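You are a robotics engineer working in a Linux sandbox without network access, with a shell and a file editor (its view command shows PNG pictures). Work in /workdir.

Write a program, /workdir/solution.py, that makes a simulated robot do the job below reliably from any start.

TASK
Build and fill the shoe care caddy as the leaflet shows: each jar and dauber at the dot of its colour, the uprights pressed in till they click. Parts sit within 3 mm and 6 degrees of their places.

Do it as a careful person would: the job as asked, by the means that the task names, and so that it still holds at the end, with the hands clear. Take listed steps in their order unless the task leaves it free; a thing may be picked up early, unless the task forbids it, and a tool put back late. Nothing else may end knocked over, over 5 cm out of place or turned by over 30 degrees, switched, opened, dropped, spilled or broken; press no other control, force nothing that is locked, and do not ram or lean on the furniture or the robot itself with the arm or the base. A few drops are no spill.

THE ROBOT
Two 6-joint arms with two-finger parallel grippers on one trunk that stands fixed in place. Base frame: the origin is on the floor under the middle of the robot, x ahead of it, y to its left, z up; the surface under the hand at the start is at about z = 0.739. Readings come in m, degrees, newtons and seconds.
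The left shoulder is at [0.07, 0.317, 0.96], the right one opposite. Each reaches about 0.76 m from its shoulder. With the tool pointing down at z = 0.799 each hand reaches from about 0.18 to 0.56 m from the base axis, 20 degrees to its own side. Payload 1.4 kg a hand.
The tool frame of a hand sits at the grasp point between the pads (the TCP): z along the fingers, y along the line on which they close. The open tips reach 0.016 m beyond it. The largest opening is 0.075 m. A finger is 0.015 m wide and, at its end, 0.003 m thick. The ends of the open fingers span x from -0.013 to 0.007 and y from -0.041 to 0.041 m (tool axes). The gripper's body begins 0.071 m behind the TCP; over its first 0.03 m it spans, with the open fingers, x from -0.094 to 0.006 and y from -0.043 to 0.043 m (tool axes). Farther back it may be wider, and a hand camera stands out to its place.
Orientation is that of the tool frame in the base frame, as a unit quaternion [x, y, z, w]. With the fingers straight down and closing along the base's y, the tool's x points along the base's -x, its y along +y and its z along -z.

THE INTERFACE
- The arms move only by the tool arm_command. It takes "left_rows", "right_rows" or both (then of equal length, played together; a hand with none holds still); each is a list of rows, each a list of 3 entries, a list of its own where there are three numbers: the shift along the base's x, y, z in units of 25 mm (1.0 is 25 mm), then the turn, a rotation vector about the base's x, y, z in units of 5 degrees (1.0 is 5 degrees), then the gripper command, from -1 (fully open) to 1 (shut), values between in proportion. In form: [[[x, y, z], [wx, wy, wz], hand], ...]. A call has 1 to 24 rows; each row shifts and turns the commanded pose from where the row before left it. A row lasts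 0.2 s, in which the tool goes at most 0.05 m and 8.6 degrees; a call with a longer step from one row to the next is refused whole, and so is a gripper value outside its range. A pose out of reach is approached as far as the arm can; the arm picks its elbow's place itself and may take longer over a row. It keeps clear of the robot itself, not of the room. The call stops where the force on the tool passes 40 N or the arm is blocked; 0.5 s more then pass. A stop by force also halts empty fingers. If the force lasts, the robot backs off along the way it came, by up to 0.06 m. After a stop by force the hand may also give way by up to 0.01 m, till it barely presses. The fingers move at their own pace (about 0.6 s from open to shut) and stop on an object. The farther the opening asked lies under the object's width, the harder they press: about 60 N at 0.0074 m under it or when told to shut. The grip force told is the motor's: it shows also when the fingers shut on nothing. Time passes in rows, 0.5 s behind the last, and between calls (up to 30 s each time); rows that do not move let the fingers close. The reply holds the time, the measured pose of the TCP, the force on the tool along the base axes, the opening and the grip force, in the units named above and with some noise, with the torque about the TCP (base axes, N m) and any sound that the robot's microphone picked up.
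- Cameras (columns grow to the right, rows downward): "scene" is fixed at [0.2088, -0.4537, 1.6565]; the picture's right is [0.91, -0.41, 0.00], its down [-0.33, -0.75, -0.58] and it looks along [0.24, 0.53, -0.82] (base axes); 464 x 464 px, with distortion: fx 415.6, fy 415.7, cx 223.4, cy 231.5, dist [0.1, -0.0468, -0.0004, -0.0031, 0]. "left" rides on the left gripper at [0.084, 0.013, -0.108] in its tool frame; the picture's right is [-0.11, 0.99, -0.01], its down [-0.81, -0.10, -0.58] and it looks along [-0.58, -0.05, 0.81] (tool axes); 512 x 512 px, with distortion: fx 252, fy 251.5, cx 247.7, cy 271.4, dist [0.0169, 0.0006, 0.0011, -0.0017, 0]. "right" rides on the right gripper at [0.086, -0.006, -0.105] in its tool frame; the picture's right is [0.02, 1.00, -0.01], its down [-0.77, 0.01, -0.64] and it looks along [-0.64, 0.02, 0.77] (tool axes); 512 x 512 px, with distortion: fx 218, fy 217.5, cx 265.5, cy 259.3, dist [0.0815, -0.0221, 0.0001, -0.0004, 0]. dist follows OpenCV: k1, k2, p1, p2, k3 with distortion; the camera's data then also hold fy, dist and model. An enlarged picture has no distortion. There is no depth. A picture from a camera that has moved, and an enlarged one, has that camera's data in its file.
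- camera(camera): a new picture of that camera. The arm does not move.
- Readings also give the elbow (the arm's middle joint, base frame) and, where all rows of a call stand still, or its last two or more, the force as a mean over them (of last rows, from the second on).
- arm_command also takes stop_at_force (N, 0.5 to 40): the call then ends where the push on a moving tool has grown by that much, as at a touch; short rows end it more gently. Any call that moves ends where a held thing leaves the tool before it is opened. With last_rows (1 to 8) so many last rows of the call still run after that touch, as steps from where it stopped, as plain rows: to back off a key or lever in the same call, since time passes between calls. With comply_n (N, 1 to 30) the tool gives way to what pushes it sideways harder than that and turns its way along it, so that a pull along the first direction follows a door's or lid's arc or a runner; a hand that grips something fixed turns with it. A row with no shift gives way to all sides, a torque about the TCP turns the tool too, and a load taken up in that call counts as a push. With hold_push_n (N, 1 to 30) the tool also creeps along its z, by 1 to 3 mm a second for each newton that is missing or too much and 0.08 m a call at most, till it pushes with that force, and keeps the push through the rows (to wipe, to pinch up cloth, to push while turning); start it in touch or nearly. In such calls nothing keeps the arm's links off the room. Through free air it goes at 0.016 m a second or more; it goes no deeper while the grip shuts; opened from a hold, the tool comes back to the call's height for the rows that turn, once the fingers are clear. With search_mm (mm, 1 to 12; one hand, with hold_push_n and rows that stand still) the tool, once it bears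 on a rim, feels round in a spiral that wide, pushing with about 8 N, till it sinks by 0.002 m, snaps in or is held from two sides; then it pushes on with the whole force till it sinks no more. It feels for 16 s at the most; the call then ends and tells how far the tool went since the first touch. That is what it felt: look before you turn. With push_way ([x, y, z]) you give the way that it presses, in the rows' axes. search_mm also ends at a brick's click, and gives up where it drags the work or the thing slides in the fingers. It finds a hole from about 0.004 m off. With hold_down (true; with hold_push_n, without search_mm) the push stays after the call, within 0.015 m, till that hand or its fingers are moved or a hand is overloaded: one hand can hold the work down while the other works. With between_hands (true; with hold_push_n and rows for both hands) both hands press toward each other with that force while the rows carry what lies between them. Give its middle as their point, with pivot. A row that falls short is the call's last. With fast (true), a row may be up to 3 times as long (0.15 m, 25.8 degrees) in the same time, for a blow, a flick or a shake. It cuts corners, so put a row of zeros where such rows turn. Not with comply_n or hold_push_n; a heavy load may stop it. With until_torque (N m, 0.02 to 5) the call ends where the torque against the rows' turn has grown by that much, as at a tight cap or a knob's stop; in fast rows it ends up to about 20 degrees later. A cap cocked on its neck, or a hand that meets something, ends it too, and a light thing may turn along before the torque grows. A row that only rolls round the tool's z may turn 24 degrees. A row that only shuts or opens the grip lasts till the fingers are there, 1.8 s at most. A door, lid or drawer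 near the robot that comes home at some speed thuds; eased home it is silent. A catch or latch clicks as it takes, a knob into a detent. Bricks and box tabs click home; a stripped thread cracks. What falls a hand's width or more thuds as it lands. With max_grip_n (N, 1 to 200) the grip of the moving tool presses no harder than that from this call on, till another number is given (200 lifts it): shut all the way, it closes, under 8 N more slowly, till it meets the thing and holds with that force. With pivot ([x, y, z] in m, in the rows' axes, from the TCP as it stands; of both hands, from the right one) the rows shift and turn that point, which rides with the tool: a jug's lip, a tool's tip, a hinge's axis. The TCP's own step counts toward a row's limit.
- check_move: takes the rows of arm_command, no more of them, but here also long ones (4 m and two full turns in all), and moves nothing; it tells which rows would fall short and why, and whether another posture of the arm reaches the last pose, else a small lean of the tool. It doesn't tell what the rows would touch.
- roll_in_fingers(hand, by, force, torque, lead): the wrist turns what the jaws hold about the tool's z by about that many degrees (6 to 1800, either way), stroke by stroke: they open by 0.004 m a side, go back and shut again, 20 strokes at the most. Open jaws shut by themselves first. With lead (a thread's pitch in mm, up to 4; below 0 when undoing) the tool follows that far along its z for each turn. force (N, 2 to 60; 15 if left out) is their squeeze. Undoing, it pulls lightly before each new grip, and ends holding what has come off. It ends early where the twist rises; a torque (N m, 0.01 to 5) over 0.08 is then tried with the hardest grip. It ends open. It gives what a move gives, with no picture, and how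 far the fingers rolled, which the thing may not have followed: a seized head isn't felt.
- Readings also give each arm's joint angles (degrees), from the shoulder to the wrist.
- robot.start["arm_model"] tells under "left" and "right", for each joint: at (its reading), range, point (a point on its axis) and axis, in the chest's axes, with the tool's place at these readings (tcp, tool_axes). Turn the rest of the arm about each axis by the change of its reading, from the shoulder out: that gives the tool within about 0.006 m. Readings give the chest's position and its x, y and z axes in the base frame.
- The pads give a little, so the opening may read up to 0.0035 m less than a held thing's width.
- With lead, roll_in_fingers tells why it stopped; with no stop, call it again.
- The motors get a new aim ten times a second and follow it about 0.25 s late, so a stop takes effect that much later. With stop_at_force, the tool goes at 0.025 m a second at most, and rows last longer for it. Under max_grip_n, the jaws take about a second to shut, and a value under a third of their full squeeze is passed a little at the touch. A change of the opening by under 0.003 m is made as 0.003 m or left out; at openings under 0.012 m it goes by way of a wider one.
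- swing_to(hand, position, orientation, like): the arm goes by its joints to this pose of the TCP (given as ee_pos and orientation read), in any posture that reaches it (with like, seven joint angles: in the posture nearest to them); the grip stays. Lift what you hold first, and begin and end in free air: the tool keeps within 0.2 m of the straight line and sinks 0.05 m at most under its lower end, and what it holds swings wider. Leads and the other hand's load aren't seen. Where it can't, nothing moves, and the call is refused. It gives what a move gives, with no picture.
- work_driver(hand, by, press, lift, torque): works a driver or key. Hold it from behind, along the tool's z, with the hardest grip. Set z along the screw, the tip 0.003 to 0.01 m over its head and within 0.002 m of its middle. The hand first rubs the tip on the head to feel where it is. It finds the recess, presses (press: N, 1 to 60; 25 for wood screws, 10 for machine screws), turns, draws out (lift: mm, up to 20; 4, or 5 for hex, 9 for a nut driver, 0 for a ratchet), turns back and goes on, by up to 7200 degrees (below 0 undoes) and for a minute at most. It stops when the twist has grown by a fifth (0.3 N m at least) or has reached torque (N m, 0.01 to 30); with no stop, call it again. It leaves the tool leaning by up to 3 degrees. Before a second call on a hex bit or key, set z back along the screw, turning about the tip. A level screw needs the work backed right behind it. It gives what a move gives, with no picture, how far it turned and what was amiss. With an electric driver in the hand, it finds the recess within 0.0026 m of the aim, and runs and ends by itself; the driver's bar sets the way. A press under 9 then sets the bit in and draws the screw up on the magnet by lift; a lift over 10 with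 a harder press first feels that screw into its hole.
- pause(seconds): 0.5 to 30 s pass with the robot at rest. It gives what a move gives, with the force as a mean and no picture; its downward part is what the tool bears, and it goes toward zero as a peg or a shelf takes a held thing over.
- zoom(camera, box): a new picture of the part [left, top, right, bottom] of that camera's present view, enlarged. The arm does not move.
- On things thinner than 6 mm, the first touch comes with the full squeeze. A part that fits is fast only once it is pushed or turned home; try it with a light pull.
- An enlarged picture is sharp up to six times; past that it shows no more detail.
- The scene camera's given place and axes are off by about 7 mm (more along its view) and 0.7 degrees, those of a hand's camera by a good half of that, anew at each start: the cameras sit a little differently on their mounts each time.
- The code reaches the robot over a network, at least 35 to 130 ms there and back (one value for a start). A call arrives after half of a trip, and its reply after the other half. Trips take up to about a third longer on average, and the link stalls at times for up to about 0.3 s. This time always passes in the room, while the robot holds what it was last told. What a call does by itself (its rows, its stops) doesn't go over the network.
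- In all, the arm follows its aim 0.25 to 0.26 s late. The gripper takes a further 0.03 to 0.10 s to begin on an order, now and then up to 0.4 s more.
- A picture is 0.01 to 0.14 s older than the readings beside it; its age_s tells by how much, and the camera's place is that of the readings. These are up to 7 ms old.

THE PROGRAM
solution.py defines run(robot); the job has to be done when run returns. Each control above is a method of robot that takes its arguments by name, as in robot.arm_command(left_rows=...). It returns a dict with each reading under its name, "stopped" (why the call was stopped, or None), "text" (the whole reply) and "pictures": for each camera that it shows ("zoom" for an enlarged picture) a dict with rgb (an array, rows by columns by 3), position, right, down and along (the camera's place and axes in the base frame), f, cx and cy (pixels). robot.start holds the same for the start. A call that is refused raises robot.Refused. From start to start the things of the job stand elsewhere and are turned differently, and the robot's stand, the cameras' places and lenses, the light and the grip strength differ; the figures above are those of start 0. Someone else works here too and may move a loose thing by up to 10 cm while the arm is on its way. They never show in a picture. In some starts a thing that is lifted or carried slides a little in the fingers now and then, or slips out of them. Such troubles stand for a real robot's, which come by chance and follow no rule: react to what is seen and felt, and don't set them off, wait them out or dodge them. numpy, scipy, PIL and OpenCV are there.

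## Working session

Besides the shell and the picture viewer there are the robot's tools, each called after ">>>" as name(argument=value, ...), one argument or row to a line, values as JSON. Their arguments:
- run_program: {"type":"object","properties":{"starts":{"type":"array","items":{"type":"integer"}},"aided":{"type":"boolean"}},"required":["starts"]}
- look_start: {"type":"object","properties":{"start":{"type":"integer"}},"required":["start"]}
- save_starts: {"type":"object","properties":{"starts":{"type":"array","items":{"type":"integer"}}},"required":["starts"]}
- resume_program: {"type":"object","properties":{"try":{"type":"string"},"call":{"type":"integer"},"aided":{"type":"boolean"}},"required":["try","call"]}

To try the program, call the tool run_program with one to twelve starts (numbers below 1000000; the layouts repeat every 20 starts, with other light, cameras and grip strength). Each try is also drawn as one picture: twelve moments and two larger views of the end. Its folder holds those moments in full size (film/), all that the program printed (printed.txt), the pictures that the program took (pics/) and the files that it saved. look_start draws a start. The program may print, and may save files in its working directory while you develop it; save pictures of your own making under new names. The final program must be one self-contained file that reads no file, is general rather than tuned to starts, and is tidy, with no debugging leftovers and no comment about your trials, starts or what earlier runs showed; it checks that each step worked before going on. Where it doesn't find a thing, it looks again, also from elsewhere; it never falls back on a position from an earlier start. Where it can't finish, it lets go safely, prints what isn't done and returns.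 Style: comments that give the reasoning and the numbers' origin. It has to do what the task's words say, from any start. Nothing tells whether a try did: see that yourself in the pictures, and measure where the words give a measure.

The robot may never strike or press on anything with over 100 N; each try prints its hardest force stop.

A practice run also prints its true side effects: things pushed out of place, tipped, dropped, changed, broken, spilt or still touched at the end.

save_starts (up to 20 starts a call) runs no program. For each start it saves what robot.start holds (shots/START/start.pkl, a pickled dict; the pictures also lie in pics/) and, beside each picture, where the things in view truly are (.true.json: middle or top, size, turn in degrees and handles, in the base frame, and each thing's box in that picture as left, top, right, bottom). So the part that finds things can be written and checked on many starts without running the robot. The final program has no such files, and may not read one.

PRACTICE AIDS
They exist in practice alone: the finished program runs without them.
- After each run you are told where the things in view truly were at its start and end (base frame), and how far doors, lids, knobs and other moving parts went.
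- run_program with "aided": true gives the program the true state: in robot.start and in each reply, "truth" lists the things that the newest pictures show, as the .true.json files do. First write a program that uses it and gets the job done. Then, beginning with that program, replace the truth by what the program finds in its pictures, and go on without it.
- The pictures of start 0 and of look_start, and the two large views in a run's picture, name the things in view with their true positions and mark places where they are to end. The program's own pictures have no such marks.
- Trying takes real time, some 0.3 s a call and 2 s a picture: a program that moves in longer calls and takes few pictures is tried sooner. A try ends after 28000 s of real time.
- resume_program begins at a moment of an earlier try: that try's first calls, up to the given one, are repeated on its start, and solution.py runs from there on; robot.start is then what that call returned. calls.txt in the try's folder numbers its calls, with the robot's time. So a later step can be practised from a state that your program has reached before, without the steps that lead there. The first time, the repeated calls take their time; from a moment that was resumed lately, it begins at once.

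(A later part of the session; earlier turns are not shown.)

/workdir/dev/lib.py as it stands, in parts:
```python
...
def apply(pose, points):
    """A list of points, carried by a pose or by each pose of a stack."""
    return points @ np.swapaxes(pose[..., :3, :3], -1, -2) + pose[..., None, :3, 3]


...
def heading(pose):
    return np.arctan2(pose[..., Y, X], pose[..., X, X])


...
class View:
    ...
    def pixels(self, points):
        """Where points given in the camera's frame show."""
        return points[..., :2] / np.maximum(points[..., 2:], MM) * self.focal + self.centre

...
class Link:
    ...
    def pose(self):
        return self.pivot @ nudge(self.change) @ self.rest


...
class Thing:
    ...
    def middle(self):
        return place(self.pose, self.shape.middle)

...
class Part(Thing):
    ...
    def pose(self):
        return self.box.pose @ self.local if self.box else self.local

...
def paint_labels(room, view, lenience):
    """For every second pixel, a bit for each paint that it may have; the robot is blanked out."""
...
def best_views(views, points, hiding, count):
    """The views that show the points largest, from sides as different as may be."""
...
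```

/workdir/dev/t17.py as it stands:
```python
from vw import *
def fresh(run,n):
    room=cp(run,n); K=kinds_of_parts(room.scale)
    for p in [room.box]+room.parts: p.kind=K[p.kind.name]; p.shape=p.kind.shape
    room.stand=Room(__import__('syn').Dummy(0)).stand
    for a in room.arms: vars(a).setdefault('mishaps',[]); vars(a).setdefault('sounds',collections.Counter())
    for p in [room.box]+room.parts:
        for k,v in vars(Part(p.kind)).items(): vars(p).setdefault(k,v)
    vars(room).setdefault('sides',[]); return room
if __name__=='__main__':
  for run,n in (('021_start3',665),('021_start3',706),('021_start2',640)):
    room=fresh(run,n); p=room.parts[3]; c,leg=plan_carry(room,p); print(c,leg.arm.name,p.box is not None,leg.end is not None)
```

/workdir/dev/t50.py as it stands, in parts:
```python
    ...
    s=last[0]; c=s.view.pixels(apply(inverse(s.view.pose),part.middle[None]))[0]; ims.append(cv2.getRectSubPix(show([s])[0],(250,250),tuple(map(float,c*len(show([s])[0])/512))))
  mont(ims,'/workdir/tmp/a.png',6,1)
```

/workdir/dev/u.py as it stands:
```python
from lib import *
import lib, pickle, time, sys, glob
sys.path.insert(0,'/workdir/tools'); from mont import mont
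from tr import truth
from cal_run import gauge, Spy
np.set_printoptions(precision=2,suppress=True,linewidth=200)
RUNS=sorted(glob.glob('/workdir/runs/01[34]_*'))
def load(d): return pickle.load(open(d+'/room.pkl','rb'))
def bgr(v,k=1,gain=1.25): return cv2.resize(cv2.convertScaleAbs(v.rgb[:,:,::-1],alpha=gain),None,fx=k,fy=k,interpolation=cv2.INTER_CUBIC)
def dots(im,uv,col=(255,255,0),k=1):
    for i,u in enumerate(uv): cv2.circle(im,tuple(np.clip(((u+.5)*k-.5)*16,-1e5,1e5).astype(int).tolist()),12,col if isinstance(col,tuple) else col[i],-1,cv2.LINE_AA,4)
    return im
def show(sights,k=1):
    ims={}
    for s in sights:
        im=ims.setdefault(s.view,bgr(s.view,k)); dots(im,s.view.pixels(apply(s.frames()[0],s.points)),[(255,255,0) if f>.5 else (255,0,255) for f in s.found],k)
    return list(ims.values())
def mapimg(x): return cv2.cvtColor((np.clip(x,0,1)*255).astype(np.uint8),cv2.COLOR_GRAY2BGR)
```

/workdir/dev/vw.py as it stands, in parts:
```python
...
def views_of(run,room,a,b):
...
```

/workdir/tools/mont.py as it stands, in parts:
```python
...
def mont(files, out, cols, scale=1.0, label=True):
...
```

>>> run_program(
  starts=[62,65],
  aided=true,
)

```text
start 62: the program ran to its end; ended at 3943 s after 1816 calls; force stops 2, the hardest at 41 N; side effects: none; picture: runs/040_start62/film.png
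truly, at the start (base frame, m): caddy box middle [0.398, -0.025, 0.749], turned -39.0 degrees; long divider middle [0.384, -0.28, 0.75], turned -133.0 degrees; short divider middle [0.325, -0.223, 0.75], turned 137.0 degrees; short divider middle [0.355, -0.252, 0.75], turned 137.0 degrees; shine brush middle [0.702, -0.375, 0.754], turned -109.0 degrees; handle bar middle [0.601, -0.061, 0.739], turned -94.0 degrees; black cream jar middle [0.383, 0.399, 0.754], turned -88.0 degrees; black cream dauber middle [0.535, 0.312, 0.786], turned 132.0 degrees; brown cream jar middle [0.769, 0.323, 0.754], turned -99.0 degrees; brown cream dauber middle [0.52, 0.257, 0.786], turned 61.0 degrees; red cream jar middle [0.527, 0.41, 0.754], turned 26.0 degrees; red cream dauber middle [0.504, 0.203, 0.786], turned -38.0 degrees; peg middle [0.524, -0.255, 0.743], turned -107.0 degrees; peg middle [0.508, -0.307, 0.743], turned -107.0 degrees; upright middle [0.597, 0.283, 0.812], turned 74.0 degrees; upright middle [0.571, 0.195, 0.812], turned 74.0 degrees
truly, at the end (base frame, m): caddy box middle [0.4, -0.024, 0.749], turned -38.0 degrees; long divider middle [0.384, -0.28, 0.75], turned -133.0 degrees; short divider middle [0.325, -0.223, 0.75], turned 137.0 degrees; short divider middle [0.355, -0.252, 0.75], turned 137.0 degrees; shine brush middle [0.702, -0.375, 0.754], turned -109.0 degrees; handle bar middle [0.646, -0.055, 0.739], turned -94.0 degrees; black cream jar middle [0.383, 0.399, 0.754], turned -88.0 degrees; black cream dauber middle [0.389, 0.073, 0.789], turned -109.0 degrees; brown cream jar middle [0.769, 0.323, 0.754], turned -99.0 degrees; brown cream dauber middle [0.442, 0.031, 0.789], turned 176.0 degrees; red cream jar middle [0.527, 0.41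, 0.754], turned 26.0 degrees; red cream dauber middle [0.497, -0.012, 0.789], turned 139.0 degrees; peg middle [0.294, 0.041, 0.878], turned -33.0 degrees; peg middle [0.488, -0.112, 0.878], turned 125.0 degrees; upright middle [0.297, 0.046, 0.816], turned 142.0 degrees; upright middle [0.493, -0.106, 0.816], turned -38.0 degrees

start 65: the program ran to its end; ended at 2647 s after 1403 calls; force stops 0; side effects: none; picture: runs/040_start65/film.png
truly, at the start (base frame, m): caddy box middle [0.354, 0.017, 0.755], turned 103.0 degrees; long divider middle [0.508, -0.224, 0.756], turned -100.0 degrees; short divider middle [0.432, -0.212, 0.756], turned 170.0 degrees; short divider middle [0.47, -0.218, 0.756], turned 170.0 degrees; shine brush middle [0.603, -0.363, 0.76], turned 25.0 degrees; handle bar middle [0.613, -0.035, 0.746], turned -106.0 degrees; black cream jar middle [0.576, 0.35, 0.76], turned -151.0 degrees; black cream dauber middle [0.457, 0.274, 0.79], turned -90.0 degrees; brown cream jar middle [0.44, 0.462, 0.76], turned 17.0 degrees; brown cream dauber middle [0.444, 0.325, 0.79], turned -109.0 degrees; red cream jar middle [0.248, 0.389, 0.76], turned 67.0 degrees; red cream dauber middle [0.431, 0.376, 0.79], turned -40.0 degrees; peg middle [0.698, -0.161, 0.75], turned -103.0 degrees; peg middle [0.687, -0.21, 0.75], turned -103.0 degrees; upright middle [0.494, 0.382, 0.814], turned 104.0 degrees; upright middle [0.515, 0.298, 0.814], turned 104.0 degrees
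truly, at the end (base frame, m): caddy box middle [0.344, 0.024, 0.755], turned 23.0 degrees; long divider middle [0.508, -0.224, 0.756], turned -100.0 degrees; short divider middle [0.432, -0.212, 0.756], turned 170.0 degrees; short divider middle [0.47, -0.218, 0.756], turned 170.0 degrees; shine brush middle [0.603, -0.363, 0.76], turned 25.0 degrees; handle bar middle [0.459, -0.118, 0.746], turned -167.0 degrees; black cream jar middle [0.576, 0.35, 0.76], turned -151.0 degrees; black cream dauber middle [0.26, 0.06, 0.793], turned 146.0 degrees; brown cream jar middle [0.44, 0.462, 0.76], turned 17.0 degrees; brown cream dauber middle [0.319, 0.085, 0.793], turned 28.0 degrees; red cream jar middle [0.248, 0.389, 0.76], turned 67.0 degrees; red cream dauber middle [0.378, 0.109, 0.793], turned -33.0 degrees; peg middle [0.456, 0.056, 0.875], turned 21.0 degrees; peg middle [0.242, -0.033, 0.875], turned 20.0 degrees; upright middle [0.453, 0.062, 0.818], turned 23.0 degrees; upright middle [0.24, -0.027, 0.818], turned 23.0 degrees
```

```bash
cd /workdir && ALL=1 N=2600 tools/L 040 | grep -v "^[a-z]"
```

```text
040_start62 .....(brja35) (brja36) (brja40) .....(shdi43) (shdi64) (shdi67) (shdi56) (shdi48) (shdi41) ..(brja31) (brja32) (brja46) .(shdi59) (shdi64) .(brja46) (brja45) (brja48) .{BOX 514 8.0 [5.3 5.4]} |303da L0.9 {DROP black dauber 317} {!! 318 heard: thud, thud} {lost} (shdi0) .{FALLEN 356 0 454 303 742} .{FALLEN 361 1 350 -249 751} |366da L4.3 {!! 378 row 3 (left hand): the force on the tool passed its limit} {left arm was stopped: row 3 (left hand): the force on the tool p} |419da Linf {HANDOVER 4.4 [2.4 7.6]} {!! 431 row 6 (left hand): the held thing left the tool; the comm} {left arm was stopped: row 6 (left hand): the held thing left the} .{FALLEN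 477 0 434 285 742} |482da L6.1 |534da L1.3 {DROP brown dauber 550} {!! 551 heard: thud, thud} {lost} .{FALLEN 585 0 416 255 742} |590da L6.7 {!! 602 row 3 (left hand): the force on the tool passed its limit} {left arm was stopped: row 3 (left hand): the force on the tool p} |644da Linf {HANDOVER 5.3 7.7 [1.6 5.1]} |670da R0.7 |706da L1.6 {DROP red dauber 731} {lost} .{FALLEN 768 1 467 -33 766} |772da L4.3 |863up L1.5 {DROP upright 878} {!! 879 heard: thud} {lost} .{FALLEN 914 0 509 65 737} |919up Linf {HANDOVER 4.6 [2.6 inf]} |952up R0.4 |993up L6.1via {DROP upright 1010} {lost} (up43) (up41) (up38) (up36) (up42) {FALLEN 1046 NO} (up37) (up34) (up47) (up41) (up41) {FALLEN 1070 NO} (up37) (up38) (up38) (up48) (up43) {FALLEN 1091 NO} .{FALLEN 1144 1 191 -61 808} |1149up Linf {HANDOVER 3.2 4.4 [0.9 0.3]} |1175up R1.2 |1222ba R4.2 {DROP bar 1237} {!! 1238 heard: thud} {lost} .{FALLEN 1274 0 641 -51 739} |1279ba Linf {noway bar to its place.} |1316ba Linf {noway bar to its place.} |1357ba Linf {noway bar to its place.} {GIVE UP bar} |1401pe R1.8 {DROP peg 1414} {!! 1415 heard: thud} {lost} .{FALLEN 1448 0 610 -225 738} |1453pe R7.8via .|1481pe L1.3 |1535pe R2.1 {DROP peg 1550} {!! 1551 heard: thud} {lost} .{FALLEN 1585 0 496 -252 739} |1590pe R3.5 {!! 1648 heard: pop} (SEATED 0.96 [ 1.-1.2.5 -1.1 -1.8 -0.]) {peg does not sit in its place.} {!! 1728 heard: pop} |1760pe R2.1 {!! 1769 heard: pop} {!! 1795 heard: pop} {The caddy is built and filled.}
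040_start65 ...............{BOX 1041 11.3 [5.9 5.9]} .|216da L0.8 {DROP black dauber 228} {!! 229 heard: thud} {lost} .{FALLEN 263 0 324 200 750} |268da Linf {HANDOVER 2.9 3.3 [0.9 1.3]} |299da R0.3 |364da L0.9 {DROP brown dauber 379} {lost} .{FALLEN 415 1 372 307 751} |421da Linf {HANDOVER 3.4 7.2 [0.8 3.8]} |449da R0.5 |491da L1.1 {DROP red dauber 509} {!! 510 heard: thud, thud} {lost} .{FALLEN 545 0 411 285 750} |550da L7.5 |606up L1.1 {DROP upright 620} {!! 621 heard: thud} {lost} .{FALLEN 654 1 453 207 775} |659up Linf {HANDOVER 2.7 4.1 [0.6 1.3]} |698up R0.4 |756up L1.1 {DROP upright 769} {lost} .{FALLEN 806 0 580 43 747} |811up Linf {HANDOVER 9.7 [inf 5.1]} |843up L2.0 |895ba R4.2 {DROP bar 911} {lost} .{FALLEN 947 0 452 -120 746} |953ba Linf {noway bar to its place.} |987ba Linf {noway bar to its place.} |1029ba Linf {noway bar to its place.} {GIVE UP bar} |1072pe R2.7 {DROP peg 1092} {lost} .{FALLEN 1131 0 264 -124 746} |1136pe R1.9 |1196pe R4.5 {Trouble: something holds the right hand back.} |1239pe R6.4 (SEATED 0.98 [ 0.9 -0.1 -4.-1.4 -1.8 -0.]) {peg does not sit in its place.} |1337pe R2.1 {The caddy is built and filled.}
```

```bash
cd /workdir && tools/L 040_start65 1196 1300 | cut -c1-84 | head -32; cd dev; python mv.py 040_start65 1212 1224 | cut -c1-62,85-140;  python mv.py 040_start62 372 380 | cut -c1-58,80-140; cd ..; tools/L 040_start62 366 380 | cut -c1-70; cd dev; timeout 500 python t15.py 040_start62
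```

```text
CHECKPOINT 1196 peg cpu 445
PLAN 4.5 right False
LAST LOOK 1.0 [ 0.1 -1.2 0.1 -0.1 -0.3 0.6]
Trouble: something holds the right hand back.
CHECKPOINT 1239 peg cpu 455
PLAN 6.4 right False
LAST LOOK 1.0 [ 0.6 -0.7 0.4 -0. -0.1 0.8]
GRASP 13.9 15.3
 1262 off -2.2 -1.8 52.3 rot -0.6 0.5 0.0 push 0 0 0 m 96 95 97 95 85 99
 1266 off -0.2 0.5 36.1 rot 0.3 -0.2 0.0 push 1 -1 -1 m 96 98 98 95 87 98
 1269 off -0.3 0.1 29.5 rot 0.0 0.1 -0.0 push 0 0 2 m 96 98 97 93 87 93
 1272 off 0.3 0.0 23.9 rot 0.0 0.3 -0.0 push -1 -0 2 m 97 98 97 94 93 95
 1275 off 0.7 0.5 21.1 rot -0.1 -0.1 -0.0 push -1 -0 -0 m 98 99 96 94 93 98
 1278 off 0.7 0.4 17.6 rot -0.2 -0.2 -0.0 push -1 -1 -2 m 96 99 95 92 94 99
 1281 off -0.1 -0.6 13.4 rot -0.2 0.5 0.0 push -2 -1 -2 m 95 99 95 94 93 99
 1284 off 0.0 -0.4 8.4 rot 0.3 0.4 -0.0 push -2 -0 -2 m 97 98 90 93 92 99
 1287 off 0.4 -0.1 3.8 rot 0.3 -0.1 0.0 push -3 0 -2 m 96 98 91 93 92 99
 1290 off -0.4 -0.3 1.9 rot -0.5 -0.4 -0.0 push -2 0 -4 m 97 99 90 93 92 99
 1293 off 0.6 -0.0 -3.1 rot -0.2 -0.6 -0.0 push -2 -0 -1 m 96 99 94 91 91 97
SEATED 0.98 [ 0.9 -0.1 -4. -1.4 -1.8 -0. ]
Trouble: the peg does not sit in its place.
040_start65
1212 l 13 q -39 -18 0 74 0 -52 lead -1 0 0 0 1 -1 F1  arms 299cp 231 112 1126
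1216 l 28 q -62 2 1 80 37 71 lead 0 -1 1 -1 0 1 F4  arms 179 14 110 1083
1220 l 17 q 8 -20 13 81 -21 15 lead 1 -1 1 0 0 0 F2  arms 446 cp 240 274 1059
1224 l 25 q -32 -13 3 75 -28 -96 lead 0 0 -1 1 0 0 F4  arms 24 tcp 217 55 1135
040_start62
372 l 3 q 6 29 57 -43 -13 9 lead 0 0 0 0 0 0 F1  arms 478 418 311 751
373 l 3 q 5 31 56 -44 -12 9 lead 0 1 0 -1 0 0 F7  arms 475 423 309 747
374 l 3 q 5 31 56 -44 -12 9 lead 0 1 -1 -1 0 0 F13  arms 4cp 423 309 746
375 l 3 q 5 31 56 -44 -12 9 lead 0 2 -1 -1 0 0 F15  arms 4cp 424 309 746
376 l 3 q 5 32 56 -44 -12 9 lead 0 2 -1 0 0 0 F19  arms 47p 424 309 746
377 l 3 q 5 32 56 -44 -12 9 lead 0 2 -1 0 0 0 F19  arms 47p 425 309 747
379 l 3 q 5 32 56 -44 -12 9 lead 0 0 0 0 0 0 F3  arms 475 424 310 746
380 l 1 q 5 31 56 -44 -12 9 lead 0 0 0 0 0 0 F0  arms 475 426 310 748
CHECKPOINT 366 black dauber cpu 299
PLAN 4.3 left False
LAST LOOK 0.87 [-0.5 -0.8 1.7 -0.6 -2.6 -0.2]
!! 378 stopped in row 3 (left hand): the force on the tool passed its 
Trouble: the left arm was stopped: stopped in row 3 (left hand): the f
040_start62 upup51+86/29+40 upup42+87/38+41 baba83+93/72+53 brbr64+88/46+50 blja86+88/38+53 brjaX0+0/18+48 X X reja86+90/32+50 blda58+87/26+47 brda52+83/16+42 reda66+93/0+0 lolo58+90/47+49 shsh46+87/45+61 shshX47+0/48+56 X X pepe65+93/63+50 pepe67+89/61+50 brjaX0+0/36+41 X X shshX44+74/56+59  brjaX0+0/50+48 X X 91s
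```

```bash
cd /workdir && grep "CLOSE short" runs/040_start62/log.txt | head -11 | cut -c20-60 | tr '\n' ';'; tools/L 040_start62 419 431 | cut -c1-60 | sed -n 4,5p; cd dev; python mv.py 040_start65 1200 1208 | cut -c1-62;  python - <<'E'
from t17 import *
room=fresh('040_start62',303)
for p in room.parts[:3]: print(p.middle.round(3),p.racked,round(heading(p.pose)/DEG),p.pose[:3,2].round(2),np.round(p.refuted,3).tolist())
V=[v for v in views_of('040_start62',room,0,303) if v.wide][:56]; p=room.parts[1]; ims=[]
for v in best_views(V,p.corners,[],3):
    c=v.pixels(apply(inverse(v.pose),p.middle[None]))[0]; ims.append(cv2.resize(cv2.getRectSubPix(v.rgb[...,::-1].copy(),(170,170),tuple(map(float,c))),None,fx=1.5,fy=1.5))
    L=cv2.resize((paint_labels(room,v,0)>>PAINTS.index('wood')&1)*255,(512,512)); ims.append(cv2.resize(cv2.getRectSubPix(np.dstack([L]*3),(170,170),tuple(map(float,c))),None,fx=1.5,fy=1.5))
mont(ims,'/workdir/tmp/a.png',6,1)
E
```

```text
 0.43 [-1.  1. -0.]; 0.64 [ 3.  4. -5.]; 0.67 [-4. -1. -0.]; 0.57 [-0.  0. -2.]; 0.48 [ 1. -1. -0.]; 0.41 [-18.   5.   1.]; 0.93 [-0.  0.  0.]; 0.59 [ 0. -2.  1.]; 0.64 [ -8. -14.  -0.]; 0.84 [ 1. -5.  0.]; 0 [0. 0. 0.];LAST LOOK 0.99 [ 0.3 -2. 1.1 0. 0.2 -0.2]
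GRASP 8.8 10.3
040_start65
1200 r 3 q 12 57 -22 15 -2 31 lead -1 1 -1 1 1 0 F4  arms 387 
1202 r 4 q 11 63 -28 15 -1 30 lead -1 2 -2 1 1 -1 F5  arms 390
1203 r 3 q 11 66 -32 17 -1 30 lead 0 1 -1 1 1 0 F5  arms 390 5
1204 r 3 q 11 67 -35 16 -1 30 lead 0 2 -1 1 1 0 F3  arms 391 5
1205 r 3 q 11 68 -35 16 -1 30 lead -1 2 -1 1 1 0 F5  arms 390 
1206 r 3 q 11 67 -35 16 -1 30 lead -1 2 -1 2 1 0 F2  arms 391 
1207 r 3 q 11 68 -35 16 -1 30 lead 0 2 -1 3 1 0 F7  arms 392 5
[ 0.38 -0.28  0.75] True 47 [-0.01  0.01  1.  ] []
[ 0.32 -0.22  0.75] True 137 [-0.01  0.01  1.  ] [[0.6, 0.238, 0.75], [0.693, 0.127, 0.75], [0.006, -0.843, 0.749]]
[ 0.43 -0.23  0.75] True 137 [ 0.01 -0.01  1.  ] [[0.693, 0.127, 0.75], [0.6, 0.238, 0.75], [0.01, -0.82, 0.75], [0.319, -0.228, 0.745], [0.536, -0.276, 0.735]]
```

View /workdir/tmp/a.png

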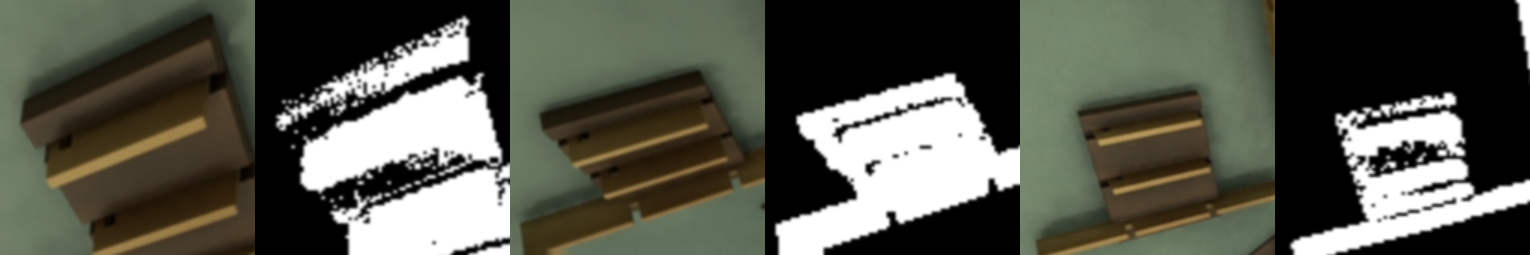

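```bash
cd /workdir; wc -l src/*.py; cat dev/cfg.txt; ls; ls tries 2>/dev/null | tail -20; cat tools/ed.py; cat tools/L
```

```text
    21 src/00_head.py
    88 src/10_geometry.py
   135 src/20_shapes.py
   193 src/25_kit.py
   235 src/30_vision.py
   334 src/40_arm.py
   214 src/50_room.py
   221 src/55_calibrate.py
   504 src/60_find.py
   342 src/65_plan.py
   129 src/70_handle.py
   320 src/75_seat.py
   173 src/80_job.py
  2909 total
dict(drop=1.0,only=('dauber','upright','bar','peg'))
dev
exp
pics
runs
shots
solution.py
src
src_033
start0
tmp
tools
def sub(f,a,b):
    f='/workdir/'+f if '/' in f else __import__('glob').glob(f'/workdir/src/{f}*')[0]
    s=open(f).read(); assert s.count(a)==1,(f,a,s.count(a)); open(f,'w').write(s.replace(a,b))
def cut(f,a,z,b):
    """replace from the start of a up to the start of z (or the end if z is None)"""
    f='/workdir/'+f if '/' in f else __import__('glob').glob(f'/workdir/src/{f}*')[0]
    s=open(f).read(); assert s.count(a)==1,(f,a,s.count(a)); i=s.index(a); j=len(s) if z is None else s.index(z,i); open(f,'w').write(s[:i]+b+s[j:])
#!/usr/bin/env python3
"""L run : outline of the logs of runs with this prefix;  L run a b : all lines of calls a..b"""
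import sys,glob,re,os
for d in sorted(glob.glob('/workdir/runs/'+sys.argv[1]+'*')):
    L=open(d+'/log.txt').read().splitlines(); n=0; out=[]
    if len(sys.argv)>2:
        for l in L:
            m=re.match(r'(?:  |CHECKPOINT |!! )(\d+)',l); n=int(m[1]) if m else n
            if int(sys.argv[2])<=n<=int(sys.argv[3]): print(re.sub(' +',' ',l))
        continue
    for l in L:
        w=l.split(); l=re.sub(' +',' ',l)
        if l.startswith(' ') or w[0] in('GRASP',) or l.endswith('heard: snap, snap') or l.endswith('heard: snap'): continue
        if w[0]=='CLOSE':
            e=float(re.search(r' ([\d.]+) \[',l)[1]); out.append('.' if e>.78 else '(%s%d)'%(''.join(x[:2] for x in l[6:].split(' 0')[0].split()),e*100))
        elif w[0]=='CHECKPOINT': out.append('|%s%s'%(w[1],w[-3][:2]))
        elif w[0]=='PLAN': out.append(w[2][0].upper()+w[1]+('' if w[3]=='False' else 'via'))
        elif w[0]=='LAST':
            if float(w[2])<.8: out.append('(%s)'%l)
        elif w[0]=='SEATED':
            v=[float(x) for x in re.search(r'\[(.*)\]',l)[1].split()]
            if float(w[1])<.7 or max(map(abs,v[:3]))>1.4: out.append('(%s)'%l)
        else: out.append('{%s}'%l.replace('Trouble: the ','').replace('stopped in ','')[:260 if 'CRASH' in l else 64])
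    text=' '.join(out).replace('. ','.').replace('Trouble: there is no way to bring the','noway')
    text=re.sub(r'\{\w+ arm was stopped: the held thing left the tool.?\}','{lost}',text)
    if not os.environ.get('ALL'): text=re.sub(r'\|\d+\w\w [LR][0-3]\.\d (?=\|)','',text)
    print(d[14:],text[:int(os.environ.get('N',800))])
    if os.path.exists(d+'/truth.pkl'): sys.stdout.flush(); os.system('python /workdir/tools/score.py %s | cut -d" " -f2-'%d[14:])
```

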